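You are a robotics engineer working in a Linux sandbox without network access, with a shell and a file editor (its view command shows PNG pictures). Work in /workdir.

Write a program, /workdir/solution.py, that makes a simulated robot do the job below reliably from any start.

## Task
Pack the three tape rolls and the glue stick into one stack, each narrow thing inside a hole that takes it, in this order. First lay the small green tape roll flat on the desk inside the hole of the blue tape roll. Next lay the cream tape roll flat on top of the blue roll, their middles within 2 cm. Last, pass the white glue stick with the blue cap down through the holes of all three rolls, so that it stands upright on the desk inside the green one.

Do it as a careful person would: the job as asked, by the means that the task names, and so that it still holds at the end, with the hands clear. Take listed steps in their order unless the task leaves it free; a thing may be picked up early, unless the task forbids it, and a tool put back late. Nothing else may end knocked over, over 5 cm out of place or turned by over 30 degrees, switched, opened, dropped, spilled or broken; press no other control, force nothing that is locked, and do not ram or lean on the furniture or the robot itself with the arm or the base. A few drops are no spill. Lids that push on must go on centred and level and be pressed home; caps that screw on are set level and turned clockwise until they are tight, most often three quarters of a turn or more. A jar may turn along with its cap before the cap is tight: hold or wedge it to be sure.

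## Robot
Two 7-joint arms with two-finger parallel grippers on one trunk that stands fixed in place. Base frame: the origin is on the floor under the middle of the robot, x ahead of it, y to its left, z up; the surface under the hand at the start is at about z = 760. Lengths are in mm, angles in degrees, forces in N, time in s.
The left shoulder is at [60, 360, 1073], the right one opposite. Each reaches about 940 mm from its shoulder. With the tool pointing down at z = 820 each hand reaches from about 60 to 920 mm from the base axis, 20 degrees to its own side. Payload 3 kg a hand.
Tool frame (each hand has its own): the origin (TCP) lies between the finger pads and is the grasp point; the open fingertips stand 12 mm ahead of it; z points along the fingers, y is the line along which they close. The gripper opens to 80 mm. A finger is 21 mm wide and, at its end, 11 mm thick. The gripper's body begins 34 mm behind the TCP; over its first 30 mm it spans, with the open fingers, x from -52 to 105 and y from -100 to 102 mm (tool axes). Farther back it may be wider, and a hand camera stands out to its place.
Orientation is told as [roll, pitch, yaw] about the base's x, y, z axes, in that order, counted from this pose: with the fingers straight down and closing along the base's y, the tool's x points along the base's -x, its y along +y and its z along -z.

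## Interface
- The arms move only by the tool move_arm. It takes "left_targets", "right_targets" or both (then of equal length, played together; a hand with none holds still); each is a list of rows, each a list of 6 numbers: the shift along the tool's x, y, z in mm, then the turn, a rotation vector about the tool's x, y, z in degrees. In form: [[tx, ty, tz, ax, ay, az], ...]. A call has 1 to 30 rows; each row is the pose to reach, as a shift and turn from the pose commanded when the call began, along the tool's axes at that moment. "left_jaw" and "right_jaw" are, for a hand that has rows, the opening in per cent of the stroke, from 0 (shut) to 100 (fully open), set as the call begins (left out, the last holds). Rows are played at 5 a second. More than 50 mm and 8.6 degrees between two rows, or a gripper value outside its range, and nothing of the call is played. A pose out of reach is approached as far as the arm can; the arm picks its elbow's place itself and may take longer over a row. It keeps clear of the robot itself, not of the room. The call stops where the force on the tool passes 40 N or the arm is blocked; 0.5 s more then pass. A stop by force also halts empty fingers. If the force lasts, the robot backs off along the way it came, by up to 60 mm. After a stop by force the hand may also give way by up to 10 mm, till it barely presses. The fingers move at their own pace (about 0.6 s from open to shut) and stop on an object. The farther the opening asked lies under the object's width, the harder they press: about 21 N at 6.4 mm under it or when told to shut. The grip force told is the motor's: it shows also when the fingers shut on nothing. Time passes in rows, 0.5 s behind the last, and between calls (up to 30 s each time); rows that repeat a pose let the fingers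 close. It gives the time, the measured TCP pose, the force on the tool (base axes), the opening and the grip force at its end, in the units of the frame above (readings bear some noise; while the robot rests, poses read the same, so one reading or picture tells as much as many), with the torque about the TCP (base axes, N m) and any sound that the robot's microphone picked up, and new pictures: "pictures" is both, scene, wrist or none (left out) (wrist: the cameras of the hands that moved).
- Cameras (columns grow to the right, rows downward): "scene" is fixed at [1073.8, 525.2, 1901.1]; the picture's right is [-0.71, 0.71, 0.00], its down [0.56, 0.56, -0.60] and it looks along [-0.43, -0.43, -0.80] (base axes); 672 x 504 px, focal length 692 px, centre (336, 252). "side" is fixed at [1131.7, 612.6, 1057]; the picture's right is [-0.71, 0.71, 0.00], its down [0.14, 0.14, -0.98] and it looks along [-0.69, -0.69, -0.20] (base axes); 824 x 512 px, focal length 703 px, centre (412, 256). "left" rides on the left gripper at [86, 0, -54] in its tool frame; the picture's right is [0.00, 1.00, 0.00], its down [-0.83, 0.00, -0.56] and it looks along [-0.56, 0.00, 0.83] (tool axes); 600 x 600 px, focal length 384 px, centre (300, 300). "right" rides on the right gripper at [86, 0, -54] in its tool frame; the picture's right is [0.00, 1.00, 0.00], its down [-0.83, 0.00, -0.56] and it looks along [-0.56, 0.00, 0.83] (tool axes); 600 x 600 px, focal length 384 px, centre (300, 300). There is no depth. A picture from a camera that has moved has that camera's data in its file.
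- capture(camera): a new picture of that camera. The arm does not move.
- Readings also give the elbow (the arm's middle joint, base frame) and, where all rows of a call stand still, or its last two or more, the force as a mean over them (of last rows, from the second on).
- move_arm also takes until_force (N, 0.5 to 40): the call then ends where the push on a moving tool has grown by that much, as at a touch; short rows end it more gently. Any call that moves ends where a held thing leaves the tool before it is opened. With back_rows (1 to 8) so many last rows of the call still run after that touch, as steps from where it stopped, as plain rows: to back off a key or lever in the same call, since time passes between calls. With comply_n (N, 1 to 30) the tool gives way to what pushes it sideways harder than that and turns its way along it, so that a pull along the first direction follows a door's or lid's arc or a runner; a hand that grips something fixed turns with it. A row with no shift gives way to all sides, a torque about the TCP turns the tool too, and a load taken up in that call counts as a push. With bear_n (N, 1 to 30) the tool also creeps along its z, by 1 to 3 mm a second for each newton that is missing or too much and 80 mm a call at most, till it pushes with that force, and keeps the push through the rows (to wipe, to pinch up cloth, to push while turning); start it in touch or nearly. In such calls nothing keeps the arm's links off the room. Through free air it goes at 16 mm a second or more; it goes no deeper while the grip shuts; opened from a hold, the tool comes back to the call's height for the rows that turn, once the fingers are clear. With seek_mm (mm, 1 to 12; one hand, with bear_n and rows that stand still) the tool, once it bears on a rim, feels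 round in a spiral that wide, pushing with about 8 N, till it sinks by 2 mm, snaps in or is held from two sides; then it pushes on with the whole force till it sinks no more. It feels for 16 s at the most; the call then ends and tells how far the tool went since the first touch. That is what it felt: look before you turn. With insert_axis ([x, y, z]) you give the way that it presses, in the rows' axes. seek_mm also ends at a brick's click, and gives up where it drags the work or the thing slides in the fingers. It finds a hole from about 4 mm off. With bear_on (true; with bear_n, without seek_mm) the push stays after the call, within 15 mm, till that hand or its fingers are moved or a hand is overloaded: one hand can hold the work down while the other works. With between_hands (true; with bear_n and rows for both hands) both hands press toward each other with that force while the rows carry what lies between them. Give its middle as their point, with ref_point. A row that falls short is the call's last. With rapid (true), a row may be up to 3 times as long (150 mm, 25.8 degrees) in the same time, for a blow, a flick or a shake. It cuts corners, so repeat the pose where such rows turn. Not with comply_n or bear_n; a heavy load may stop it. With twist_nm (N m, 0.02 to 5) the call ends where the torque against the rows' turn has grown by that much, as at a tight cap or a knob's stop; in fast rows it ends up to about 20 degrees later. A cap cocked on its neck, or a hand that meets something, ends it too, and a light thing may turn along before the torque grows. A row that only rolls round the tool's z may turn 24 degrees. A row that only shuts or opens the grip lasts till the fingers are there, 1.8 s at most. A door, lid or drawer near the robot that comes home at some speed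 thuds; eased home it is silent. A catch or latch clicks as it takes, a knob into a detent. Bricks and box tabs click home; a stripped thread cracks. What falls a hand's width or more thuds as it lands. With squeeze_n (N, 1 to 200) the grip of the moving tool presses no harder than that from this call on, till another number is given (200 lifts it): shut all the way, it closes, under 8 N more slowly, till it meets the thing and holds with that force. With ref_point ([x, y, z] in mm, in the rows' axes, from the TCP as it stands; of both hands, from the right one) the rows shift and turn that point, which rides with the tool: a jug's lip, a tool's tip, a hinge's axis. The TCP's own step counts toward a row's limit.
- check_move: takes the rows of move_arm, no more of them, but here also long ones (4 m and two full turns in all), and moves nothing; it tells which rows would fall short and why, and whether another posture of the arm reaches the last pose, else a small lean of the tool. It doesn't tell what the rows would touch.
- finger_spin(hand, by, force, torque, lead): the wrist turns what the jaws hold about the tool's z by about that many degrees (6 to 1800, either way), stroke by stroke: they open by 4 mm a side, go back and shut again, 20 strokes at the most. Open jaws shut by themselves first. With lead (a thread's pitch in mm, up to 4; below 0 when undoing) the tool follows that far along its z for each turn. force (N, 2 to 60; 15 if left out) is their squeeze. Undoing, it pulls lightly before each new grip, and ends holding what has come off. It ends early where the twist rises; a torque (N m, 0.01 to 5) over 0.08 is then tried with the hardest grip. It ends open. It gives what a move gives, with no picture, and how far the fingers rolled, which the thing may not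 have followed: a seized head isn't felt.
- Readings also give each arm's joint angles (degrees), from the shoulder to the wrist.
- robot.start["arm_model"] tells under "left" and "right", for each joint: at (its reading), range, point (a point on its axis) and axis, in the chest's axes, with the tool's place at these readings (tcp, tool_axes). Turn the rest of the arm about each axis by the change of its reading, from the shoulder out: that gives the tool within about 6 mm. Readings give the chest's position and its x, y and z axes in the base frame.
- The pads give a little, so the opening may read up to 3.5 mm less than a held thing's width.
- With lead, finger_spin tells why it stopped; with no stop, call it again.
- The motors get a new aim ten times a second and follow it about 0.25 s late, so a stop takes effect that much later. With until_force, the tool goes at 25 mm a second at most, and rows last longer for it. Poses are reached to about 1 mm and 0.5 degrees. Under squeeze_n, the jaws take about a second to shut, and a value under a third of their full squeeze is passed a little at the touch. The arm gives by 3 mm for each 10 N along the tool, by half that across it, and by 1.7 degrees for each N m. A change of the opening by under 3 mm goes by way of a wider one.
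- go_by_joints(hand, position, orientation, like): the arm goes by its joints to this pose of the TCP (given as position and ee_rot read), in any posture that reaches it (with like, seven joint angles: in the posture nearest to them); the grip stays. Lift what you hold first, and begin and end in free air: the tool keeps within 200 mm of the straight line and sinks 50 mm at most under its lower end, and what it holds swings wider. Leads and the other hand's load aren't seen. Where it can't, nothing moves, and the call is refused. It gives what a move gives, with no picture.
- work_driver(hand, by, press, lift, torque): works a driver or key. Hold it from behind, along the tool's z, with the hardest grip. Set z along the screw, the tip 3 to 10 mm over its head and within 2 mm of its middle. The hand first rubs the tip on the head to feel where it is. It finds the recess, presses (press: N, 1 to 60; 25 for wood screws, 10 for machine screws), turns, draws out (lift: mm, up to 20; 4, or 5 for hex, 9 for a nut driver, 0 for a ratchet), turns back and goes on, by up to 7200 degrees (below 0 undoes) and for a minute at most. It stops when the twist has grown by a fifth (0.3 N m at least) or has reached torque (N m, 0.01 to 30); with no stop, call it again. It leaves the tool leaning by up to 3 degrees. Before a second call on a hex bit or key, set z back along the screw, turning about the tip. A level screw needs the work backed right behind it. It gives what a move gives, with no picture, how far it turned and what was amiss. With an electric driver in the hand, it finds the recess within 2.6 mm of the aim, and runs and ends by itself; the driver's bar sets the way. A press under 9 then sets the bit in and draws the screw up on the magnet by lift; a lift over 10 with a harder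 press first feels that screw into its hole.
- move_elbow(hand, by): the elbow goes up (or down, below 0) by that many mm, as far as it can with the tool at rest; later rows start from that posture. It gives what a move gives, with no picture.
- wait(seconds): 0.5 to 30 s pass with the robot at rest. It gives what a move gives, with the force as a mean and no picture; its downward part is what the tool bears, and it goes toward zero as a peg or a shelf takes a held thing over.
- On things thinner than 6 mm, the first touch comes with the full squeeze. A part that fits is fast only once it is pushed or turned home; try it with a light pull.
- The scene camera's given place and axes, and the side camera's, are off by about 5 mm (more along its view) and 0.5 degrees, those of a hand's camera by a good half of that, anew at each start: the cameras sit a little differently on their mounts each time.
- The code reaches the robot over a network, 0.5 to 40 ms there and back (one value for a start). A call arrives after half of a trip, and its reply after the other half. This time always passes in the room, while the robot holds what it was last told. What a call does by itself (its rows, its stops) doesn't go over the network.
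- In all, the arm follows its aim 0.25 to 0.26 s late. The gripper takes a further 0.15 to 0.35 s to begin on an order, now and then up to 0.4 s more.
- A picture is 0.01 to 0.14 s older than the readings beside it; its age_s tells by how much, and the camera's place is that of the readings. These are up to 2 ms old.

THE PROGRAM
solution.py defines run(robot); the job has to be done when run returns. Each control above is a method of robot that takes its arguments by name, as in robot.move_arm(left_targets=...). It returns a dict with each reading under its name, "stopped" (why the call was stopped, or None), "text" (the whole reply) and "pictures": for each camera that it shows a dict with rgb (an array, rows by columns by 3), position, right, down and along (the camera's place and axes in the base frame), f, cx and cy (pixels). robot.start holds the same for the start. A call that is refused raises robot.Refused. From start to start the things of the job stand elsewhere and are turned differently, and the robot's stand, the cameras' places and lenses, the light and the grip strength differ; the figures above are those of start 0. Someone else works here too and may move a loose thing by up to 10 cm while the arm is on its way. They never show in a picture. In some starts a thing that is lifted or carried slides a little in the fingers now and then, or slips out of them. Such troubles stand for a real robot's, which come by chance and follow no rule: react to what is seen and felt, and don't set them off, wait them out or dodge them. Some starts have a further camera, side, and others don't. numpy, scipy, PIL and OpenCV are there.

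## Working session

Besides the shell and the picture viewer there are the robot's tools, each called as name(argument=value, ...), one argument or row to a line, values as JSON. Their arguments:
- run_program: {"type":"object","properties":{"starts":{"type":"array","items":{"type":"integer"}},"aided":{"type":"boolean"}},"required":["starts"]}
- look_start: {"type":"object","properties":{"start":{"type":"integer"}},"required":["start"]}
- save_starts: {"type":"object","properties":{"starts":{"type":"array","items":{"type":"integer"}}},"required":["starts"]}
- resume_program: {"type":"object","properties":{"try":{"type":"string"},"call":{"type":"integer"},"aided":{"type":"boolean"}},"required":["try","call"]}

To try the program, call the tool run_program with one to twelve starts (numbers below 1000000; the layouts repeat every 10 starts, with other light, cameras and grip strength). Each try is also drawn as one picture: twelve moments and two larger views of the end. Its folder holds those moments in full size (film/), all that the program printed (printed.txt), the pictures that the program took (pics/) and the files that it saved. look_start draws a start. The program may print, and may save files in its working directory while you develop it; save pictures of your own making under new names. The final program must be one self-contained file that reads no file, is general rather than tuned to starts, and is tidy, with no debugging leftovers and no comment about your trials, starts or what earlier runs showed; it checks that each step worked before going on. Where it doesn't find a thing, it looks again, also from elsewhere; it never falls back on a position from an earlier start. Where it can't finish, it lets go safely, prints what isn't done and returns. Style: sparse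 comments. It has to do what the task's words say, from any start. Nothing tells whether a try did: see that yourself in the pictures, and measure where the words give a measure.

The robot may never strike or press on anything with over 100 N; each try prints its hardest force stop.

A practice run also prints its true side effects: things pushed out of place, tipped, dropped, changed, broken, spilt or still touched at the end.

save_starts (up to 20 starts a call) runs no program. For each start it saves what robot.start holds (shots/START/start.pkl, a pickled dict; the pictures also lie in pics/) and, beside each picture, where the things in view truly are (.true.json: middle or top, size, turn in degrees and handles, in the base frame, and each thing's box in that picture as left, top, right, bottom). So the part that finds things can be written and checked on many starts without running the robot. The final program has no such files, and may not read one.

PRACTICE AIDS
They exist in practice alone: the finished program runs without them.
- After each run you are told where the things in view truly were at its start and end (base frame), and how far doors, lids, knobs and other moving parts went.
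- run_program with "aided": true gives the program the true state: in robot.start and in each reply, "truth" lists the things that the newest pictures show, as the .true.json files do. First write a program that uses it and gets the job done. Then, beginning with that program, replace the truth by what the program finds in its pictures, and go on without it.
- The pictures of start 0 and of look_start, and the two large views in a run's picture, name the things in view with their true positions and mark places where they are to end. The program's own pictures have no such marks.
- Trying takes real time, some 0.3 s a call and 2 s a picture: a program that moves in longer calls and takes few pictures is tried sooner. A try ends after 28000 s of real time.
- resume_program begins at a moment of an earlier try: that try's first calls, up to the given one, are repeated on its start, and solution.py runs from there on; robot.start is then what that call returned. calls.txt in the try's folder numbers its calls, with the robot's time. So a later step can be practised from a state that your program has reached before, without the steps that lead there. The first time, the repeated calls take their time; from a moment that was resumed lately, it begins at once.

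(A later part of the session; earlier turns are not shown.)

run_program(
  starts=[0,1,2,3,4,5],
  aided=true,
)

```text
start 0: the program ran to its end; ended at 72 s after 36 calls; force stops 0; side effects: none; picture: runs/006_start0/film.png
truly, at the start (base frame, mm): insulating tape middle [626.0, 286.0, 769.0], turned 1.0 degrees; desk top top [950.0, -150.0, 760.0], turned -90.0 degrees; masking tape middle [619.0, -430.0, 772.0], turned -31.0 degrees; masking tape middle [620.0, -161.0, 772.0], turned -90.0 degrees; glue stick middle [777.0, 155.0, 808.0], turned 9.0 degrees; usb stick middle [835.0, -435.0, 764.0], turned -70.0 degrees; art brush middle [828.0, -220.0, 765.0], turned -88.0 degrees; marker pen middle [855.0, -200.0, 769.0], turned -93.0 degrees; printed enclosure middle [915.0, -330.0, 771.0], turned -90.0 degrees; brass nozzle middle [907.0, -435.0, 769.0], turned -90.0 degrees; nozzle dish middle [920.0, -435.0, 767.0], turned 0.0 degrees; printed plaque middle [912.0, -215.0, 767.0], turned -90.0 degrees; brass nozzle middle [931.0, -435.0, 769.0], turned -90.0 degrees; sponge middle [855.0, 220.0, 776.0]; filler tin lid middle [848.0, -85.0, 762.0], turned -65.0 degrees; bench scale tare button middle [849.0, -5.0, 779.0], slid to -0.0 (shut 0.0, open 2.0)
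truly, at the end (base frame, mm): insulating tape middle [620.0, -164.0, 769.0], turned 7.0 degrees; desk top top [950.0, -150.0, 760.0], turned -90.0 degrees; masking tape middle [621.0, -163.0, 797.0], turned -30.0 degrees; masking tape middle [620.0, -161.0, 772.0], turned -90.0 degrees; glue stick middle [619.0, -164.0, 808.0], turned 9.0 degrees; art brush middle [828.0, -220.0, 765.0], turned -88.0 degrees; marker pen middle [855.0, -200.0, 769.0], turned -93.0 degrees; filler tin lid middle [848.0, -85.0, 762.0], turned -65.0 degrees; bench scale tare button middle [849.0, -5.0, 779.0], slid to -0.0 (shut 0.0, open 2.0); printed plaque middle [912.0, -215.0, 767.0], turned -90.0 degrees; filler tin middle [915.0, -115.0, 771.0], turned -90.0 degrees; printed enclosure middle [915.0, -330.0, 771.0], turned -90.0 degrees; usb stick middle [835.0, -435.0, 764.0], turned -70.0 degrees; dryer start key middle [991.0, -225.0, 786.0], slid to -0.0 (shut 0.0, open 2.0); bench scale middle [935.0, 50.0, 769.0], turned -90.0 degrees; dryer dial middle [984.0, -288.0, 784.0], turned to 0.0 degrees (shut 0.0, open 120.0)
truly, parts that move: bench scale tare button slides from 0 (shut) to 2 (open) mm: -0 at the start, -0 to -0 on the way, -0 at the end; small printer dial turns from 0 (shut) to 120 (open) degrees: 0 at the start, 0 to 0 on the way, 0 at the end; top cabinet drawer slides from 0 (shut) to 335 (open) mm: 0 at the start, 0 to 0 on the way, 0 at the end; second cabinet drawer slides from 0 (shut) to 335 (open) mm: 0 at the start, 0 to 0 on the way, 0 at the end; dryer start key slides from 0 (shut) to 2 (open) mm: -0 at the start, -0 to -0 on the way, -0 at the end; dryer dial turns from 0 (shut) to 120 (open) degrees: 0 at the start, 0 to 0 on the way, 0 at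 the end
822.] got [619.9, -116.3, 819.7] [0.1, 0.0, 0.0] F [-0.7, -0.1, -0.8] gap 19.3 21.1 
      TRUE cream [620.0, -162.0, 817.0] -30.0 0 rel [  0. -46.  -3.]
place right t 46.4 aim [ 620. -114.  767.] got [621.0, -117.2, 800.0] [0.0, 0.0, 0.0] F [0.3, -0.5, 0.3] gap 18.7 21.3 stopped in row 7 (right hand): the force on the tool changed
      TRUE cream [621.0, -164.0, 798.0] -30.0 0 rel [  0. -47.  -2.]
open right t 48.2 aim [ 620. -114.  800.] got [620.9, -117.2, 800.0] [0.1, 0.0, 0.0] F [-0.4, 0.7, -0.6] gap 40.4 0.0 
      TRUE cream [621.0, -163.0, 797.0] -30.0 0 rel [  0. -46.  -3.]
up right t 49.9 aim [ 620. -114.  910.] got [621.0, -117.8, 909.2] [0.1, 0.0, 0.0] F [0.1, 0.0, -0.8] gap 40.4 0.1 
 right t 50.7 aim [ 620. -114.  930.] got [620.9, -118.2, 929.6] [0.1, 0.0, 0.0] F [-0.1, -0.1, -0.1] gap 40.4 0.0 
 right t 53.2 aim [ 480. -520.  980.] got [479.9, -524.4, 979.0] [0.2, 0.0, 0.1] F [0.7, 0.0, 0.5] gap 40.4 0.1 
over stick left t 56.0 aim [777. 155. 900.] got [777.5, 156.0, 899.3] [0.1, 0.4, -0.1] F [0.0, 0.2, -0.2] gap 56.1 0.0 
 left t 56.9 aim [777. 155. 870.] got [777.1, 155.8, 869.5] [0.0, 0.3, -0.1] F [0.1, 0.9, -0.2] gap 56.1 0.1 
down left t 58.8 aim [777. 155. 835.] got [777.7, 154.7, 834.4] [0.0, 0.2, -0.1] F [0.5, 0.4, 0.1] gap 56.1 0.1 
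grip left t 60.6 aim [777. 155. 835.] got [777.6, 154.8, 834.7] [0.0, 0.2, -0.1] F [-0.2, 1.0, 1.2] gap 23.9 21.2 
lift left t 61.9 aim [777. 155. 900.] got [778.6, 156.2, 898.7] [0.0, 0.3, -0.1] F [0.8, -0.2, -1.5] gap 23.9 20.7 
      TRUE stick [778.0, 156.0, 872.0] 9.0 0 rel [ -1.  -0. -27.]
carry left t 65.5 aim [ 620. -164.  900.] got [620.7, -162.8, 900.5] [0.1, 0.2, -0.1] F [1.1, -0.9, -1.0] gap 23.9 21.6 
      TRUE stick [620.0, -163.0, 874.0] 10.0 0 rel [ -1.  -0. -26.]
 left t 66.5 aim [ 620. -164.  865.] got [620.4, -163.3, 865.4] [0.0, 0.2, -0.1] F [-0.4, -0.5, 0.3] gap 23.9 21.5 
      TRUE stick [620.0, -163.0, 839.0] 9.0 0 rel [ -0.   0. -26.]
place left t 69.0 aim [ 620. -164.  825.] got [619.9, -163.9, 834.6] [0.0, 0.2, -0.1] F [-0.3, 0.4, -0.8] gap 23.9 20.8 stopped in row 10 (left hand): the force on the tool changed
      TRUE stick [619.0, -164.0, 809.0] 9.0 0 rel [ -1.  -0. -26.]
open left t 70.7 aim [ 620.  -164.   834.6] got [619.9, -163.9, 834.6] [0.0, 0.2, -0.1] F [-0.2, 0.4, 0.0] gap 48.1 0.0 
      TRUE stick [619.0, -164.0, 808.0] 9.0 0 rel [ -1.  -0. -27.]
up left t 72.0 aim [ 620. -164.  910.] got [620.8, -162.9, 908.5] [0.0, 0.2, -0.1] F [0.0, 0.3, -0.6] gap 48.1 0.1

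start 1: the program ran to its end; ended at 67 s after 36 calls; force stops 0; side effects: none; picture: runs/006_start1/film.png
truly, at the start (base frame, mm): insulating tape middle [541.0, 46.0, 769.0], turned 146.0 degrees; desk top top [900.0, -150.0, 760.0], turned -90.0 degrees; masking tape middle [627.0, -390.0, 772.0], turned 104.0 degrees; masking tape middle [597.0, -82.0, 772.0], turned -90.0 degrees; glue stick middle [583.0, 178.0, 808.0], turned 60.0 degrees; bench scale tare button middle [799.0, -5.0, 779.0], slid to -0.0 (shut 0.0, open 2.0); sponge middle [805.0, 220.0, 776.0]; art brush middle [778.0, -220.0, 765.0], turned -88.0 degrees; usb stick middle [785.0, -435.0, 764.0], turned -70.0 degrees; marker pen middle [805.0, -200.0, 769.0], turned -93.0 degrees; filler tin lid middle [798.0, -85.0, 762.0], turned -65.0 degrees; bench scale middle [885.0, 50.0, 769.0], turned -90.0 degrees; printed enclosure middle [865.0, -330.0, 771.0], turned -90.0 degrees; printed plaque middle [862.0, -215.0, 767.0], turned -90.0 degrees; sanding block middle [915.0, 220.0, 776.0], turned -10.0 degrees; brass nozzle middle [857.0, -435.0, 769.0], turned -90.0 degrees
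truly, at the end (base frame, mm): insulating tape middle [596.0, -82.0, 769.0], turned 156.0 degrees; desk top top [900.0, -150.0, 760.0], turned -90.0 degrees; masking tape middle [597.0, -81.0, 797.0], turned 104.0 degrees; masking tape middle [597.0, -82.0, 772.0], turned -90.0 degrees; glue stick middle [596.0, -84.0, 808.0], turned 50.0 degrees; filler tin lid middle [798.0, -85.0, 762.0], turned -65.0 degrees; bench scale tare button middle [799.0, -5.0, 779.0], slid to -0.0 (shut 0.0, open 2.0); art brush middle [778.0, -220.0, 765.0], turned -88.0 degrees; marker pen middle [805.0, -200.0, 769.0], turned -93.0 degrees; filler tin middle [865.0, -115.0, 771.0], turned -90.0 degrees; printed plaque middle [862.0, -215.0, 767.0], turned -90.0 degrees; bench scale middle [885.0, 50.0, 769.0], turned -90.0 degrees; usb stick middle [785.0, -435.0, 764.0], turned -70.0 degrees; printed enclosure middle [865.0, -330.0, 771.0], turned -90.0 degrees; sponge middle [805.0, 220.0, 776.0]; dryer start key middle [941.0, -225.0, 786.0], slid to -0.0 (shut 0.0, open 2.0)
truly, parts that move: bench scale tare button slides from 0 (shut) to 2 (open) mm: -0 at the start, -0 to -0 on the way, -0 at the end; top cabinet drawer slides from 0 (shut) to 335 (open) mm: 0 at the start, 0 to 0 on the way, 0 at the end; dryer start key slides from 0 (shut) to 2 (open) mm: -0 at the start, -0 to -0 on the way, -0 at the end; dryer dial turns from 0 (shut) to 120 (open) degrees: 0 at the start, 0 to 0 on the way, 0 at the end
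9, 822.0] [0.0, 0.0, 0.1] F [0.3, 0.4, -1.5] gap 15.9 36.5 
      TRUE cream [597.0, -81.0, 813.0] 104.0 1 rel [  0. -46.  -9.]
place right t 43.1 aim [597. -35. 767.] got [597.2, -34.7, 806.7] [0.0, 0.0, 0.0] F [-0.5, 0.6, -0.7] gap 15.9 37.3 stopped in row 6 (right hand): the force on the tool changed
      TRUE cream [597.0, -81.0, 798.0] 104.0 1 rel [ -0. -46.  -9.]
open right t 44.9 aim [597.  -35.  806.7] got [597.2, -34.7, 806.7] [0.0, 0.0, 0.0] F [0.3, 0.2, -0.9] gap 39.8 0.1 
      TRUE cream [597.0, -81.0, 797.0] 104.0 0 rel [ -0. -46. -10.]
up right t 46.6 aim [597. -35. 910.] got [596.2, -35.1, 910.1] [0.0, 0.0, 0.1] F [0.4, -0.3, -0.4] gap 39.8 0.0 
 right t 47.3 aim [597. -35. 930.] got [596.1, -35.1, 929.3] [0.0, 0.0, 0.0] F [0.3, -0.4, -0.5] gap 39.8 0.0 
 right t 51.0 aim [ 480. -520.  980.] got [480.2, -518.7, 979.4] [0.0, 0.0, 0.1] F [0.1, -0.6, 0.0] gap 39.8 0.1 
over stick left t 52.9 aim [583. 178. 900.] got [581.6, 176.7, 898.3] [0.1, 0.1, 0.0] F [0.4, 0.0, -0.7] gap 55.9 0.1 
 left t 53.6 aim [583. 178. 870.] got [581.8, 177.2, 868.9] [0.0, 0.0, 0.0] F [-0.1, -0.6, 0.3] gap 55.9 0.1 
down left t 55.6 aim [583. 178. 835.] got [582.8, 177.1, 834.5] [0.0, 0.0, 0.0] F [0.0, -0.8, -0.3] gap 55.9 0.0 
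grip left t 57.3 aim [583. 178. 835.] got [582.8, 177.0, 834.5] [0.0, 0.0, 0.0] F [-0.1, -0.5, -0.1] gap 23.7 36.9 
      TRUE stick [583.0, 177.0, 809.0] 59.0 0 rel [  0.   0. -26.]
lift left t 58.6 aim [583. 178. 900.] got [582.3, 177.2, 899.6] [0.0, 0.0, 0.0] F [0.3, -0.4, -0.9] gap 23.6 37.2 
      TRUE stick [583.0, 177.0, 861.0] 50.0 0 rel [  1.  -0. -39.]
carry left t 61.4 aim [596. -82. 900.] got [594.9, -83.0, 899.5] [0.1, 0.0, 0.0] F [0.2, 0.4, -0.5] gap 23.6 36.5 
      TRUE stick [595.0, -83.0, 861.0] 50.0 0 rel [  0.   0. -38.]
 left t 62.3 aim [596. -82. 865.] got [594.6, -83.1, 864.9] [0.0, 0.0, 0.0] F [-0.3, -0.3, -0.9] gap 23.6 37.1 
      TRUE stick [595.0, -83.0, 827.0] 50.0 1 rel [  0.   0. -38.]
place left t 64.1 aim [596. -82. 825.] got [595.2, -83.7, 847.0] [0.0, 0.0, 0.0] F [-0.3, -0.6, 0.2] gap 23.6 36.6 stopped in row 6 (left hand): the force on the tool changed 
      TRUE stick [596.0, -84.0, 809.0] 50.0 0 rel [  1.  -0. -38.]
open left t 65.8 aim [596. -82. 847.] got [595.2, -83.7, 847.0] [0.0, 0.0, 0.0] F [-0.3, -0.3, -0.3] gap 48.4 0.1 
      TRUE stick [596.0, -84.0, 808.0] 50.0 0 rel [  1.  -0. -39.]
up left t 67.2 aim [596. -82. 910.] got [595.1, -82.3, 910.3] [0.0, 0.0, 0.0] F [0.0, 0.3, 0.2] gap 48.4 0.0

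start 2: the program ran to its end; ended at 68 s after 36 calls; force stops 0; side effects: none; picture: runs/006_start2/film.png
truly, at the start (base frame, mm): insulating tape middle [621.0, 50.0, 769.0], turned 91.0 degrees; desk top top [900.0, -100.0, 760.0], turned -90.0 degrees; masking tape middle [603.0, -345.0, 772.0], turned 171.0 degrees; masking tape middle [654.0, -85.0, 772.0], turned -90.0 degrees; glue stick middle [701.0, 289.0, 808.0], turned -101.0 degrees; sponge middle [805.0, 270.0, 776.0]; bench scale tare button middle [799.0, 45.0, 779.0], slid to -0.0 (shut 0.0, open 2.0); art brush middle [778.0, -170.0, 765.0], turned -88.0 degrees; usb stick middle [785.0, -385.0, 764.0], turned -70.0 degrees; sanding block middle [915.0, 270.0, 776.0], turned -10.0 degrees; marker pen middle [805.0, -150.0, 769.0], turned -93.0 degrees; bench scale middle [885.0, 100.0, 769.0], turned -90.0 degrees; folded cleaning cloth middle [870.0, 440.0, 770.0], turned -86.0 degrees; printed enclosure middle [865.0, -280.0, 771.0], turned -90.0 degrees; filler tin lid middle [798.0, -35.0, 762.0], turned -65.0 degrees
truly, at the end (base frame, mm): insulating tape middle [654.0, -82.0, 769.0], turned 93.0 degrees; desk top top [900.0, -100.0, 760.0], turned -90.0 degrees; masking tape middle [654.0, -85.0, 797.0], turned 171.0 degrees; masking tape middle [654.0, -85.0, 772.0], turned -90.0 degrees; glue stick middle [653.0, -83.0, 808.0], turned -102.0 degrees; filler tin lid middle [798.0, -35.0, 762.0], turned -65.0 degrees; art brush middle [778.0, -170.0, 765.0], turned -88.0 degrees; marker pen middle [805.0, -150.0, 769.0], turned -93.0 degrees; bench scale tare button middle [799.0, 45.0, 779.0], slid to -0.0 (shut 0.0, open 2.0); filler tin middle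 [865.0, -65.0, 771.0], turned -90.0 degrees; printed plaque middle [862.0, -165.0, 767.0], turned -90.0 degrees; printed enclosure middle [865.0, -280.0, 771.0], turned -90.0 degrees; bench scale middle [885.0, 100.0, 769.0], turned -90.0 degrees; dryer start key middle [941.0, -175.0, 786.0], slid to -0.0 (shut 0.0, open 2.0); dryer dial middle [934.0, -238.0, 784.0], turned to 0.0 degrees (shut 0.0, open 120.0); small printer dial middle [615.0, -791.0, 803.0], turned to 0.0 degrees (shut 0.0, open 120.0)
truly, parts that move: bench scale tare button slides from 0 (shut) to 2 (open) mm: -0 at the start, -0 to -0 on the way, -0 at the end; dryer start key slides from 0 (shut) to 2 (open) mm: -0 at the start, -0 to -0 on the way, -0 at the end; top cabinet drawer slides from 0 (shut) to 335 (open) mm: 0 at the start, 0 to 0 on the way, 0 at the end; dryer dial turns from 0 (shut) to 120 (open) degrees: 0 at the start, 0 to 0 on the way, 0 at the end; small printer dial turns from 0 (shut) to 120 (open) degrees: 0 at the start, 0 to 0 on the way, 0 at the end
] F [0.1, 0.2, -1.1] gap 17.2 44.7 
      TRUE cream [654.0, -86.0, 817.0] 171.0 0 rel [ 1. 46. -6.]
place right t 42.7 aim [ 654. -132.  767.] got [654.8, -131.9, 802.7] [0.0, -0.2, 0.0] F [0.1, 0.3, 0.8] gap 17.2 45.1 stopped in row 7 (right hand): the force on the tool changed
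      TRUE cream [655.0, -85.0, 798.0] 171.0 0 rel [ 0. 47. -5.]
open right t 44.5 aim [ 654.  -132.   802.7] got [653.8, -131.0, 802.9] [0.0, -0.2, 0.0] F [0.2, 1.2, -0.3] gap 39.4 0.1 
      TRUE cream [654.0, -85.0, 797.0] 171.0 0 rel [ 0. 46. -6.]
up right t 46.2 aim [ 654. -132.  910.] got [653.0, -131.5, 909.4] [0.0, -0.2, 0.0] F [0.5, -0.6, -0.5] gap 39.4 0.1 
 right t 46.9 aim [ 654. -132.  930.] got [653.3, -132.2, 929.9] [0.0, -0.2, 0.0] F [0.1, 0.3, 0.0] gap 39.4 0.1 
 right t 49.6 aim [ 480. -520.  980.] got [478.6, -520.5, 979.7] [0.1, -0.2, 0.0] F [-0.4, -0.9, -1.0] gap 39.4 0.2 
over stick left t 51.7 aim [701. 289. 900.] got [702.3, 287.5, 898.6] [0.0, 0.2, -0.1] F [-0.1, 1.0, 0.5] gap 56.1 0.0 
 left t 52.5 aim [701. 289. 870.] got [700.5, 288.3, 868.7] [0.0, 0.0, 0.0] F [-0.4, -0.6, 0.9] gap 56.1 0.0 
down left t 54.4 aim [701. 289. 835.] got [700.7, 288.1, 834.5] [0.0, 0.0, 0.0] F [0.3, 0.1, -0.3] gap 56.1 0.1 
grip left t 56.4 aim [701. 289. 835.] got [700.6, 288.1, 834.5] [0.0, 0.0, 0.0] F [-1.3, 0.8, 0.1] gap 23.4 45.1 
      TRUE stick [701.0, 288.0, 809.0] -102.0 0 rel [  0.  -0. -26.]
lift left t 57.7 aim [701. 289. 900.] got [701.3, 288.7, 899.6] [0.0, 0.0, 0.0] F [0.5, -1.0, -0.2] gap 23.4 45.1 
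      TRUE stick [702.0, 288.0, 874.0] -102.0 0 rel [  1.  -1. -26.]
carry left t 61.3 aim [654. -82. 900.] got [652.8, -81.5, 900.2] [0.1, 0.0, 0.0] F [0.3, 1.3, -1.3] gap 23.4 44.9 
      TRUE stick [653.0, -81.0, 874.0] -102.0 0 rel [  0.   0. -26.]
 left t 62.2 aim [654. -82. 865.] got [652.2, -82.6, 864.1] [0.0, -0.1, -0.1] F [0.1, 0.1, -0.2] gap 23.4 45.5 
      TRUE stick [653.0, -83.0, 838.0] -102.0 0 rel [  1.  -0. -26.]
place left t 64.7 aim [654. -82. 825.] got [652.9, -82.6, 834.4] [0.0, 0.0, -0.1] F [0.1, 0.0, 0.1] gap 23.4 44.9 stopped in row 9 (left hand): the force on the tool changed 
      TRUE stick [653.0, -83.0, 809.0] -102.0 0 rel [  0.  -0. -25.]
open left t 66.2 aim [654.  -82.  834.4] got [652.9, -82.6, 834.3] [0.0, 0.0, -0.1] F [0.6, -0.3, 0.3] gap 47.6 0.0 
      TRUE stick [653.0, -83.0, 808.0] -102.0 0 rel [  0.  -0. -26.]
up left t 67.5 aim [654. -82. 910.] got [653.6, -80.8, 909.5] [0.0, 0.0, 0.0] F [-0.5, -0.4, -1.3] gap 47.6 0.0

start 3: the program ran to its end; ended at 68 s after 36 calls; force stops 0; side effects: none; picture: runs/006_start3/film.png
truly, at the start (base frame, mm): insulating tape middle [694.0, 62.0, 769.0], turned 11.0 degrees; desk top top [900.0, -200.0, 760.0], turned -90.0 degrees; masking tape middle [578.0, -547.0, 772.0], turned 0.0 degrees; masking tape middle [615.0, -159.0, 772.0], turned -90.0 degrees; glue stick middle [644.0, -53.0, 808.0], turned -23.0 degrees; bench scale tare button middle [799.0, -55.0, 779.0], slid to -0.0 (shut 0.0, open 2.0); sponge middle [805.0, 170.0, 776.0]; filler tin lid middle [798.0, -135.0, 762.0], turned -65.0 degrees; bench scale middle [885.0, 0.0, 769.0], turned -90.0 degrees; filler tin middle [865.0, -165.0, 771.0], turned -90.0 degrees; marker pen middle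 [805.0, -250.0, 769.0], turned -93.0 degrees; sanding block middle [915.0, 170.0, 776.0], turned -10.0 degrees; art brush middle [778.0, -270.0, 765.0], turned -88.0 degrees
truly, at the end (base frame, mm): insulating tape middle [616.0, -159.0, 769.0], turned 122.0 degrees; desk top top [900.0, -200.0, 760.0], turned -90.0 degrees; masking tape middle [615.0, -157.0, 797.0], turned 42.0 degrees; masking tape middle [615.0, -159.0, 772.0], turned -90.0 degrees; glue stick middle [616.0, -157.0, 808.0], turned -25.0 degrees; filler tin lid middle [798.0, -135.0, 762.0], turned -65.0 degrees; bench scale tare button middle [799.0, -55.0, 779.0], slid to -0.0 (shut 0.0, open 2.0); art brush middle [778.0, -270.0, 765.0], turned -88.0 degrees; marker pen middle [805.0, -250.0, 769.0], turned -93.0 degrees; filler tin middle [865.0, -165.0, 771.0], turned -90.0 degrees; printed plaque middle [862.0, -265.0, 767.0], turned -90.0 degrees; bench scale middle [885.0, 0.0, 769.0], turned -90.0 degrees; printed enclosure middle [865.0, -380.0, 771.0], turned -90.0 degrees; dryer start key middle [941.0, -275.0, 786.0], slid to -0.0 (shut 0.0, open 2.0); dryer dial middle [934.0, -338.0, 784.0], turned to 0.0 degrees (shut 0.0, open 120.0); usb stick middle [785.0, -485.0, 764.0], turned -70.0 degrees
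truly, parts that move: bench scale tare button slides from 0 (shut) to 2 (open) mm: -0 at the start, -0 to -0 on the way, -0 at the end; small printer dial turns from 0 (shut) to 120 (open) degrees: 0 at the start, 0 to 0 on the way, 0 at the end; top cabinet drawer slides from 0 (shut) to 335 (open) mm: 0 at the start, 0 to 0 on the way, 0 at the end; dryer start key slides from 0 (shut) to 2 (open) mm: -0 at the start, -0 to -0 on the way, -0 at the end; dryer dial turns from 0 (shut) to 120 (open) degrees: 0 at the start, 0 to 0 on the way, 0 at the end; small printer spool turntable turns from 0 (shut) to 360 (open) degrees: -0 at the start, -0 to -0 on the way, -0 at the end
 
      TRUE cream [616.0, -157.0, 816.0] 42.0 0 rel [ 29. -36. -10.]
place right t 47.7 aim [ 584.8 -123.   767. ] got [586.2, -121.9, 808.0] [0.0, 0.1, 39.8] F [-0.6, 0.5, -0.4] gap 18.7 34.0 stopped in row 7 (right hand): the force on the tool changed
      TRUE cream [616.0, -157.0, 798.0] 42.0 0 rel [ 30. -35. -10.]
open right t 49.4 aim [ 584.8 -123.   808. ] got [585.8, -120.8, 808.0] [0.0, 0.1, 39.8] F [1.1, 1.5, 0.2] gap 39.4 0.1 
      TRUE cream [615.0, -157.0, 797.0] 42.0 0 rel [ 29. -36. -11.]
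up right t 51.1 aim [ 584.8 -123.   910. ] got [584.5, -121.0, 909.3] [0.0, 0.1, 39.8] F [0.3, -0.1, -1.1] gap 39.4 0.1 
 left t 51.8 aim [480. 380. 980.] got [479.1, 379.2, 982.1] [-0.1, 0.0, 0.2] F [-0.8, -0.2, -0.1] gap 0.0 0.1 
 left t 52.5 aim [480. 380. 980.] got [479.1, 379.2, 982.1] [-0.1, 0.0, 0.2] F [0.2, 0.1, -0.2] gap 0.0 0.1 
over stick right t 54.2 aim [644. -53. 900.] got [643.1, -52.7, 900.9] [-0.3, 0.1, 0.0] F [-0.3, -0.8, 0.0] gap 55.8 0.2 
 right t 55.1 aim [644. -53. 870.] got [642.6, -52.3, 870.1] [-0.3, 0.1, 0.2] F [0.6, 0.1, -1.5] gap 55.8 0.0 
down right t 57.0 aim [644. -53. 835.] got [643.7, -52.0, 833.9] [-0.3, 0.1, 0.2] F [-0.1, -0.5, 0.7] gap 55.8 0.2 
grip right t 58.8 aim [644. -53. 835.] got [644.4, -51.8, 834.3] [-0.3, 0.1, 0.2] F [0.2, -0.8, 0.9] gap 23.5 34.0 
      TRUE stick [645.0, -52.0, 809.0] -23.0 1 rel [  1.  -0. -25.]
lift right t 60.1 aim [644. -53. 900.] got [643.3, -51.1, 899.6] [-0.3, 0.1, 0.2] F [0.3, -1.0, -0.6] gap 23.5 33.8 
      TRUE stick [644.0, -52.0, 874.0] -23.0 1 rel [  1.  -1. -26.]
carry right t 61.6 aim [ 616. -159.  900.] got [616.0, -157.3, 900.0] [-0.3, 0.0, 0.2] F [-0.4, 0.2, -0.1] gap 23.5 34.6 
      TRUE stick [616.0, -157.0, 871.0] -25.0 0 rel [  0.   0. -29.]
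 right t 62.6 aim [ 616. -159.  865.] got [617.6, -156.9, 865.3] [-0.3, 0.0, 0.1] F [0.0, 0.1, 0.4] gap 23.5 33.9 
      TRUE stick [618.0, -157.0, 837.0] -25.0 0 rel [  0.  -0. -28.]
place right t 64.9 aim [ 616. -159.  825.] got [616.3, -157.0, 837.0] [-0.3, 0.1, 0.2] F [0.0, 0.0, 1.0] gap 23.5 33.2 stopped in row 9 (right hand): the force on the tool changed
      TRUE stick [616.0, -157.0, 809.0] -25.0 0 rel [ -0.   0. -28.]
open right t 66.8 aim [ 616. -159.  837.] got [616.4, -157.0, 837.0] [-0.3, 0.1, 0.1] F [-0.6, 0.1, 0.1] gap 47.8 0.1 
      TRUE stick [616.0, -157.0, 808.0] -25.0 0 rel [ -0.   0. -29.]
up right t 68.1 aim [ 616. -159.  910.] got [617.4, -156.3, 909.1] [-0.3, 0.0, 0.2] F [0.4, 0.2, -0.5] gap 47.8 0.0

start 4: the program ran to its end; ended at 98 s after 48 calls; force stops 0; side effects: glue stick tipped; picture: runs/006_start4/film.png
truly, at the start (base frame, mm): insulating tape middle [768.0, 1.0, 769.0], turned 2.0 degrees; desk top top [950.0, -200.0, 760.0], turned -90.0 degrees; masking tape middle [700.0, -524.0, 772.0], turned -167.0 degrees; masking tape middle [706.0, -219.0, 772.0], turned -90.0 degrees; glue stick middle [783.0, 158.0, 808.0], turned -4.0 degrees; sponge middle [855.0, 170.0, 776.0]; art brush middle [828.0, -270.0, 765.0], turned -88.0 degrees; usb stick middle [835.0, -485.0, 764.0], turned -70.0 degrees; marker pen middle [855.0, -250.0, 769.0], turned -93.0 degrees; bench scale tare button middle [849.0, -55.0, 779.0], slid to -0.0 (shut 0.0, open 2.0); printed enclosure middle [915.0, -380.0, 771.0], turned -90.0 degrees; sanding block middle [965.0, 170.0, 776.0], turned -10.0 degrees; folded cleaning cloth middle [920.0, 340.0, 770.0], turned -86.0 degrees; brass nozzle middle [907.0, -485.0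, 769.0], turned -90.0 degrees; printed plaque middle [912.0, -265.0, 767.0], turned -90.0 degrees; bench scale middle [935.0, 0.0, 769.0], turned -90.0 degrees
truly, at the end (base frame, mm): insulating tape middle [707.0, -223.0, 769.0], turned 5.0 degrees; desk top top [950.0, -200.0, 760.0], turned -90.0 degrees; masking tape middle [706.0, -218.0, 797.0], turned -167.0 degrees; masking tape middle [706.0, -219.0, 772.0], turned -90.0 degrees; glue stick middle [740.0, 53.0, 773.0], turned 0.0 degrees; art brush middle [828.0, -270.0, 765.0], turned -88.0 degrees; marker pen middle [855.0, -250.0, 769.0], turned -93.0 degrees; filler tin lid middle [848.0, -135.0, 762.0], turned -65.0 degrees; printed plaque middle [912.0, -265.0, 767.0], turned -90.0 degrees; filler tin middle [915.0, -165.0, 771.0], turned -90.0 degrees; bench scale tare button middle [849.0, -55.0, 779.0], slid to -0.0 (shut 0.0, open 2.0); printed enclosure middle [915.0, -380.0, 771.0], turned -90.0 degrees; usb stick middle [835.0, -485.0, 764.0], turned -70.0 degrees; dryer start key middle [991.0, -275.0, 786.0], slid to -0.0 (shut 0.0, open 2.0); dryer dial middle [984.0, -338.0, 784.0], turned to 0.0 degrees (shut 0.0, open 120.0); brass nozzle middle [907.0, -485.0, 769.0], turned -90.0 degrees
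truly, parts that move: bench scale tare button slides from 0 (shut) to 2 (open) mm: -0 at the start, -0 to -0 on the way, -0 at the end; dryer start key slides from 0 (shut) to 2 (open) mm: -0 at the start, -0 to -0 on the way, -0 at the end; top cabinet drawer slides from 0 (shut) to 335 (open) mm: 0 at the start, 0 to 0 on the way, 0 at the end; dryer dial turns from 0 (shut) to 120 (open) degrees: 0 at the start, 0 to 0 on the way, 0 at the end
.5, -0.5, -0.4] gap 23.8 41.8 
      TRUE stick [783.0, 158.0, 872.0] -4.0 0 rel [ -0.   0. -27.]
carry left t 66.4 aim [640. -20. 900.] got [679.7, 25.8, 899.6] [-0.1, 0.0, -0.1] F [-1.4, -1.0, -0.3] gap 0.2 23.1 stopped in row 9 (left hand): the held thing left the tool; 
      TRUE stick [740.0, 103.0, 809.0] 1.0 1 rel [ 60.  77. -91.]
 left t 67.7 aim [640. -20. 865.] got [643.5, -18.4, 863.5] [0.1, 0.0, 0.0] F [-0.3, -0.5, -0.1] gap 0.2 22.6 
      TRUE stick [740.0, 104.0, 808.0] 1.0 0 rel [ 96. 122. -56.]
place left t 70.2 aim [640. -20. 825.] got [642.9, -19.2, 824.5] [0.0, 0.0, 0.0] F [1.3, -0.7, 0.3] gap 0.2 22.9 
open left t 72.2 aim [640. -20. 825.] got [642.9, -19.2, 824.4] [0.0, 0.0, 0.0] F [0.6, -0.1, -0.2] gap 48.0 0.0 
up left t 73.7 aim [640. -20. 910.] got [642.6, -18.8, 909.2] [0.0, 0.0, 0.0] F [0.2, -0.6, 0.0] gap 48.0 0.1 
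 left t 74.5 aim [640. -20. 930.] got [643.1, -19.0, 929.3] [0.0, 0.0, 0.0] F [-0.9, 0.6, 0.4] gap 48.0 0.1 
 left t 77.1 aim [480. 380. 980.] got [482.5, 381.5, 978.8] [-0.1, -0.1, 0.0] F [-0.1, 0.0, -0.1] gap 48.0 0.1 
over stick right t 82.0 aim [740. 104. 900.] got [731.8, 85.9, 902.3] [0.1, 0.0, 0.0] F [-0.1, 0.2, 0.3] gap 56.5 0.1 
 right t 83.0 aim [740. 104. 870.] got [732.3, 86.6, 872.2] [0.1, 0.0, 0.0] F [-0.1, -0.2, 0.4] gap 56.5 0.1 
down right t 84.0 aim [740. 104. 835.] got [732.2, 86.2, 869.0] [0.1, 0.1, 0.0] F [0.4, 0.7, 1.0] gap 56.5 0.4 stopped in row 3 (right hand): the force on the tool changed
      TRUE stick [740.0, 104.0, 809.0] 1.0 0 rel [  8.  18. -60.]
grip right t 85.7 aim [740. 104. 869.] got [732.8, 86.9, 871.7] [0.3, -0.2, 0.0] F [0.0, -0.4, 4.3] gap 0.1 32.7 
      TRUE stick [740.0, 90.0, 810.0] 1.0 16 rel [  7.   3. -62.]
lift right t 86.8 aim [740. 104. 900.] got [732.0, 86.8, 899.4] [0.2, -0.1, 0.0] F [-0.3, 0.2, 0.1] gap 0.1 32.4 
      TRUE stick [740.0, 53.0, 773.0] 0.0 90 rel [   8.  -34. -126.]
carry right t 91.0 aim [ 707. -223.  900.] got [698.0, -240.2, 898.3] [0.2, -0.1, 0.0] F [-0.3, -0.4, 0.9] gap 0.1 32.3 
 right t 92.0 aim [ 707. -223.  865.] got [698.4, -240.4, 863.7] [0.2, -0.1, 0.0] F [0.0, 0.6, 0.1] gap 0.1 32.0 
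place right t 94.5 aim [ 707. -223.  825.] got [698.7, -241.0, 823.7] [0.2, -0.1, 0.0] F [-0.2, 1.3, 0.4] gap 0.1 32.4 
open right t 96.5 aim [ 707. -223.  825.] got [698.8, -241.1, 823.6] [0.2, -0.1, 0.0] F [0.4, -0.1, 0.2] gap 48.3 0.0 
up right t 98.0 aim [ 707. -223.  910.] got [698.4, -241.3, 908.7] [0.2, -0.1, 0.0] F [-0.1, 0.4, -0.6] gap 48.3 0.1

start 5: the program ran to its end; ended at 73 s after 36 calls; force stops 0; side effects: none; picture: runs/006_start5/film.png
truly, at the start (base frame, mm): insulating tape middle [677.0, 127.0, 769.0], turned 32.0 degrees; desk top top [900.0, -100.0, 760.0], turned -90.0 degrees; masking tape middle [604.0, -402.0, 772.0], turned 170.0 degrees; masking tape middle [658.0, -139.0, 772.0], turned -90.0 degrees; glue stick middle [620.0, 290.0, 808.0], turned -70.0 degrees; sponge middle [805.0, 270.0, 776.0]; bench scale tare button middle [799.0, 45.0, 779.0], slid to -0.0 (shut 0.0, open 2.0); art brush middle [778.0, -170.0, 765.0], turned -88.0 degrees; usb stick middle [785.0, -385.0, 764.0], turned -70.0 degrees; marker pen middle [805.0, -150.0, 769.0], turned -93.0 degrees; bench scale middle [885.0, 100.0, 769.0], turned -90.0 degrees; filler tin lid middle [798.0, -35.0, 762.0], turned -65.0 degrees; sanding block middle [915.0, 270.0, 776.0], turned -10.0 degrees; printed enclosure middle [865.0, -280.0, 771.0], turned -90.0 degrees; brass nozzle middle [857.0, -385.0, 769.0], turned -90.0 degrees
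truly, at the end (base frame, mm): insulating tape middle [658.0, -141.0, 769.0], turned 38.0 degrees; desk top top [900.0, -100.0, 760.0], turned -90.0 degrees; masking tape middle [580.0, -497.0, 772.0], turned 171.0 degrees; masking tape middle [659.0, -139.0, 772.0], turned -90.0 degrees; glue stick middle [658.0, -140.0, 808.0], turned -70.0 degrees; art brush middle [778.0, -170.0, 765.0], turned -88.0 degrees; marker pen middle [805.0, -150.0, 769.0], turned -93.0 degrees; filler tin lid middle [798.0, -35.0, 762.0], turned -65.0 degrees; printed plaque middle [862.0, -165.0, 767.0], turned -90.0 degrees; filler tin middle [865.0, -65.0, 771.0], turned -90.0 degrees; bench scale tare button middle [799.0, 45.0, 779.0], slid to -0.0 (shut 0.0, open 2.0); printed enclosure middle [865.0, -280.0, 771.0], turned -90.0 degrees; usb stick middle [785.0, -385.0, 764.0], turned -70.0 degrees; dryer start key middle [941.0, -175.0, 786.0], slid to -0.0 (shut 0.0, open 2.0); dryer dial middle [934.0, -238.0, 784.0], turned to 0.0 degrees (shut 0.0, open 120.0); brass nozzle middle [857.0, -385.0, 769.0], turned -90.0 degrees
truly, parts that move: bench scale tare button slides from 0 (shut) to 2 (open) mm: -0 at the start, -0 to -0 on the way, -0 at the end; small printer dial turns from 0 (shut) to 120 (open) degrees: 0 at the start, 0 to 0 on the way, 0 at the end; top cabinet drawer slides from 0 (shut) to 335 (open) mm: 0 at the start, 0 to 0 on the way, 0 at the end; dryer start key slides from 0 (shut) to 2 (open) mm: -0 at the start, -0 to -0 on the way, -0 at the end; dryer dial turns from 0 (shut) to 120 (open) degrees: 0 at the start, 0 to 0 on the way, 0 at the end; small printer spool turntable turns from 0 (shut) to 360 (open) degrees: -0 at the start, -0 to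 -0 on the way, -0 at the end
-92.0, 899.4] [-0.1, 0.1, -0.1] F [-0.8, 0.6, -0.4] gap 0.1 18.5 
 right t 44.4 aim [658. -92. 822.] got [657.3, -91.7, 821.4] [0.0, 0.0, 0.0] F [0.5, -1.0, 0.1] gap 0.1 18.6 
place right t 46.6 aim [658. -92. 767.] got [657.5, -91.7, 796.9] [0.0, 0.0, 0.0] F [0.0, 0.4, -0.5] gap 0.1 18.5 stopped in row 9 (right hand): the force on the tool changed
      TRUE blue [659.0, -139.0, 772.0] -90.0 0 rel [  2. -47. -25.]
open right t 48.4 aim [658.  -92.  796.9] got [657.4, -91.7, 796.8] [0.0, 0.0, 0.0] F [0.4, 0.2, 0.8] gap 39.8 0.0 
up right t 50.1 aim [658. -92. 910.] got [658.6, -89.8, 909.3] [0.0, 0.0, 0.0] F [-0.4, 0.4, -0.3] gap 39.8 0.0 
 right t 50.9 aim [658. -92. 930.] got [658.7, -90.0, 928.7] [0.0, 0.0, 0.0] F [-0.3, 0.3, 0.1] gap 39.8 0.0 
 right t 54.4 aim [ 480. -520.  980.] got [478.2, -520.2, 981.5] [0.0, 0.0, 0.0] F [1.2, 0.5, -0.1] gap 39.8 0.2 
over stick left t 56.1 aim [620. 290. 900.] got [620.2, 291.0, 901.8] [0.1, 0.2, 0.2] F [-0.5, -0.4, -0.1] gap 56.2 0.1 
 left t 56.9 aim [620. 290. 870.] got [621.0, 290.2, 871.4] [0.1, 0.1, 0.2] F [0.9, 1.3, -0.4] gap 56.2 0.0 
down left t 58.8 aim [620. 290. 835.] got [620.9, 289.3, 837.0] [0.1, 0.1, 0.2] F [-0.5, 1.4, 0.9] gap 56.2 0.0 
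grip left t 60.6 aim [620. 290. 835.] got [620.9, 289.4, 837.0] [0.1, 0.1, 0.2] F [-0.1, 0.6, 0.1] gap 24.0 26.9 
      TRUE stick [620.0, 290.0, 809.0] -70.0 0 rel [ -1.   1. -28.]
lift left t 61.9 aim [620. 290. 900.] got [619.8, 289.8, 900.7] [0.1, 0.1, 0.2] F [0.4, -0.9, -0.6] gap 24.0 26.6 
      TRUE stick [619.0, 290.0, 872.0] -70.0 0 rel [ -1.   0. -29.]
carry left t 66.1 aim [ 658. -141.  900.] got [658.4, -141.6, 900.2] [0.2, 0.1, 0.2] F [-0.1, -0.4, -0.7] gap 24.0 27.4 
      TRUE stick [658.0, -141.0, 872.0] -70.0 0 rel [ -0.   1. -28.]
 left t 67.0 aim [ 658. -141.  865.] got [659.3, -140.4, 865.9] [0.0, 0.1, 0.2] F [0.0, 0.8, 0.2] gap 24.0 27.0 
      TRUE stick [658.0, -140.0, 837.0] -70.0 0 rel [ -1.   0. -29.]
place left t 69.5 aim [ 658. -141.  825.] got [658.9, -141.0, 837.0] [0.1, 0.1, 0.2] F [0.1, 0.2, -0.5] gap 24.0 26.8 stopped in row 9 (left hand): the force on the tool changed 
      TRUE stick [658.0, -141.0, 809.0] -70.0 0 rel [ -1.   0. -28.]
open left t 71.2 aim [ 658. -141.  837.] got [658.9, -141.0, 837.0] [0.1, 0.1, 0.2] F [0.6, 0.1, -0.3] gap 48.0 0.1 
      TRUE stick [658.0, -140.0, 808.0] -70.0 0 rel [ -1.   1. -29.]
up left t 72.6 aim [ 658. -141.  910.] got [658.4, -140.7, 908.8] [0.1, 0.1, 0.2] F [0.3, 0.3, 0.4] gap 48.0 0.1
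```

```bash
cd /workdir/runs; cat > ../sh.py <<'E'
import sys,re
for d in sys.argv[1:]:
    print('##',d); prev=''; lastrel=None
    for l in open(d+'/printed.txt'):
        l=l.rstrip()
        if 'TRUE' in l:
            m=re.search(r'TRUE (\w+) (\[.*?\]) (\S+) (\S+) rel \[(.*)\]',l); rel=[float(x) for x in m[5].split()]
            if lastrel is None or lastrel[0]!=m[1] or abs(rel[2]-lastrel[1][2])>2.5 or abs((rel[0]**2+rel[1]**2)**.5-(lastrel[1][0]**2+lastrel[1][1]**2)**.5)>2.5 or int(m[4])>1:
                print('  ',re.sub(r' aim \[.*?\]| F \[.*?\]|\] \[.*?\]','',prev)[:95],'|',m[1],m[2],'tilt',m[4],rel)
            lastrel=(m[1],rel)
        else: prev=l
E
python3 ../sh.py 006_start[1345]
```

```text
## 006_start1
   grip right t 15.1 got [540.5, 45.6, 777.3 gap 9.3 0.1 | green [541.0, 46.0, 770.0] tilt 0 [0.0, 0.0, -7.0]
   grip right t 34.8 got [626.6, -343.2, 777.2 gap 15.6 36.7 | cream [627.0, -389.0, 773.0] tilt 0 [0.0, -46.0, -4.0]
   lift right t 36.8 got [626.1, -342.8, 899.8 gap 15.9 37.3 | cream [626.0, -389.0, 891.0] tilt 1 [-0.0, -46.0, -9.0]
   grip left t 57.3 got [582.8, 177.0, 834.5 gap 23.7 36.9 | stick [583.0, 177.0, 809.0] tilt 0 [0.0, 0.0, -26.0]
   lift left t 58.6 got [582.3, 177.2, 899.6 gap 23.6 37.2 | stick [583.0, 177.0, 861.0] tilt 0 [1.0, -0.0, -39.0]
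## 006_start3
   grip left t 14.1 got [695.0, 60.6, 776.8 gap 8.8 0.0 | green [694.0, 62.0, 770.0] tilt 0 [-1.0, 1.0, -7.0]
   grip right t 38.8 got [579.0, -498.7, 781.4 gap 18.9 34.3 | cream [579.0, -545.0, 773.0] tilt 0 [0.0, -46.0, -8.0]
   grip right t 58.8 got [644.4, -51.8, 834.3 gap 23.5 34.0 | stick [645.0, -52.0, 809.0] tilt 1 [1.0, -0.0, -25.0]
   carry right t 61.6 got [616.0, -157.3, 900.0 gap 23.5 34.6 | stick [616.0, -157.0, 871.0] tilt 0 [0.0, 0.0, -29.0]
## 006_start4
   grip right t 16.1 got [768.1, 1.6, 776.7 gap 9.8 0.1 | green [768.0, 2.0, 770.0] tilt 0 [-0.0, 0.0, -7.0]
   open right t 26.7 got [706.3, -219.0, 776.0 gap 0.0 0.0 | green [707.0, -223.0, 769.0] tilt 0 [1.0, -4.0, -7.0]
   grip right t 38.0 got [699.0, -476.5, 777.3 gap 16.5 41.9 | cream [700.0, -523.0, 773.0] tilt 0 [1.0, -46.0, -4.0]
   grip left t 62.8 got [783.6, 157.9, 835.5 gap 23.8 41.2 | stick [783.0, 158.0, 809.0] tilt 0 [-1.0, 0.0, -26.0]
   carry left t 66.4 got [679.7, 25.8, 899.6 gap 0.2 23.1 stopped in row 9 (left hand): the held t | stick [740.0, 103.0, 809.0] tilt 1 [60.0, 77.0, -91.0]
    left t 67.7 got [643.5, -18.4, 863.5 gap 0.2 22.6 | stick [740.0, 104.0, 808.0] tilt 0 [96.0, 122.0, -56.0]
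   down right t 84.0 got [732.2, 86.2, 869.0 gap 56.5 0.4 stopped in row 3 (right hand): the force | stick [740.0, 104.0, 809.0] tilt 0 [8.0, 18.0, -60.0]
   grip right t 85.7 got [732.8, 86.9, 871.7 gap 0.1 32.7 | stick [740.0, 90.0, 810.0] tilt 16 [7.0, 3.0, -62.0]
   lift right t 86.8 got [732.0, 86.8, 899.4 gap 0.1 32.4 | stick [740.0, 53.0, 773.0] tilt 90 [8.0, -34.0, -126.0]
## 006_start5
   grip left t 14.5 got [676.5, 127.2, 776.3 gap 8.9 0.0 | green [677.0, 127.0, 770.0] tilt 0 [0.0, -0.0, -6.0]
   open left t 25.2 got [657.3, -137.3, 776.2 gap 0.0 20.4 | green [659.0, -141.0, 769.0] tilt 0 [2.0, -4.0, -7.0]
   up left t 27.1 got [657.9, -138.9, 907.1 gap 0.0 20.8 | green [658.0, -141.0, 769.0] tilt 0 [0.0, -2.0, -138.0]
    right t 34.2 got [602.7, -355.2, 811.5 gap 48.1 0.1 | cream [588.0, -464.0, 772.0] tilt 0 [-15.0, -109.0, -40.0]
   down right t 36.1 got [603.2, -354.0, 776.5 gap 48.1 0.2 | cream [580.0, -497.0, 772.0] tilt 0 [-23.0, -143.0, -4.0]
   place right t 46.6 got [657.5, -91.7, 796.9 gap 0.1 18.5 stopped in row 9 (right hand): the for | blue [659.0, -139.0, 772.0] tilt 0 [2.0, -47.0, -25.0]
   grip left t 60.6 got [620.9, 289.4, 837.0 gap 24.0 26.9 | stick [620.0, 290.0, 809.0] tilt 0 [-1.0, 1.0, -28.0]
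```

```bash
cd /workdir; python3 - <<'E'
import pickle,numpy as np,cv2
ims=[]
for s in (1,2):
    L=pickle.load(open(f'runs/006_start{s}/log.pkl','rb'))
    print([(i,l[0]) for i,l in enumerate(L)])
    idx=[3,4,9,10,14,16] if s==1 else [5,11,15,16,17,7]
    for i in idx: ims.append(cv2.resize(L[i][3]['pictures'][L[i][1]]['rgb'],(450,450),interpolation=cv2.INTER_AREA))
cv2.imwrite('pics/a.png',np.vstack([np.hstack(ims[i:i+4]) for i in (0,4,8)])[...,::-1])
import json,glob
seen={}
for f in glob.glob('shots/3/pics/*.true.json')+glob.glob('shots/13/pics/*.true.json')+glob.glob('shots/8/pics/*.true.json'):
    for t in json.load(open(f))['things']: seen[t['name']]=(t.get('centre'),t.get('size'),t.get('foot_top_z'))
for k,v in seen.items():
    if v[0] and v[0][0]<1000: print(k,v)
E
```

```text
[(0, 'over green'), (1, 'grip'), (2, 'lift'), (3, 'carry'), (4, ''), (5, 'up'), (6, 'over cream'), (7, 'grip'), (8, 'lift'), (9, 'carry'), (10, ''), (11, 'up'), (12, 'over stick'), (13, 'grip'), (14, 'lift'), (15, 'carry'), (16, ''), (17, 'up')]
[(0, 'over green'), (1, 'grip'), (2, 'lift'), (3, 'carry'), (4, ''), (5, 'up'), (6, 'over cream'), (7, 'grip'), (8, 'lift'), (9, 'carry'), (10, ''), (11, 'up'), (12, 'over stick'), (13, 'grip'), (14, 'lift'), (15, 'carry'), (16, ''), (17, 'up')]
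insulating tape ([541.0, 117.0, 769.0], [62.0, 62.0, 19.0], [760.0, 779.0])
masking tape ([585.0, -19.0, 772.0], [112.0, 112.0, 25.0], [760.0, 785.0])
glue stick ([691.0, 19.0, 808.0], [25.0, 24.0, 97.0], [760.0, 857.0])
bench scale tare button ([799.0, -55.0, 779.0], None, None)
sponge ([805.0, 170.0, 776.0], None, None)
filler tin lid ([798.0, -135.0, 762.0], [63.0, 61.0, 5.0], [760.0, 765.0])
bench scale ([885.0, 0.0, 769.0], [170.0, 220.0, 18.0], [760.0, 778.0])
filler tin ([865.0, -165.0, 771.0], [60.0, 60.0, 22.0], [760.0, 782.0])
marker pen ([805.0, -250.0, 769.0], [135.0, 20.0, 18.0], [760.0, 778.0])
sanding block ([915.0, 170.0, 776.0], [110.0, 62.0, 30.0], [760.0, 791.0])
art brush ([778.0, -270.0, 765.0], [225.0, 9.0, 10.0], [760.0, 770.0])
usb stick ([785.0, -485.0, 764.0], [58.0, 18.0, 9.0], [760.0, 769.0])
printed enclosure ([865.0, -380.0, 771.0], [100.0, 70.0, 22.0], [760.0, 782.0])
brass nozzle ([857.0, -485.0, 769.0], [8.0, 7.0, 11.0], [764.0, 775.0])
printed plaque ([862.0, -265.0, 767.0], [80.0, 50.0, 14.0], [760.0, 773.0])
dryer dial ([934.0, -338.0, 784.0], None, None)
```

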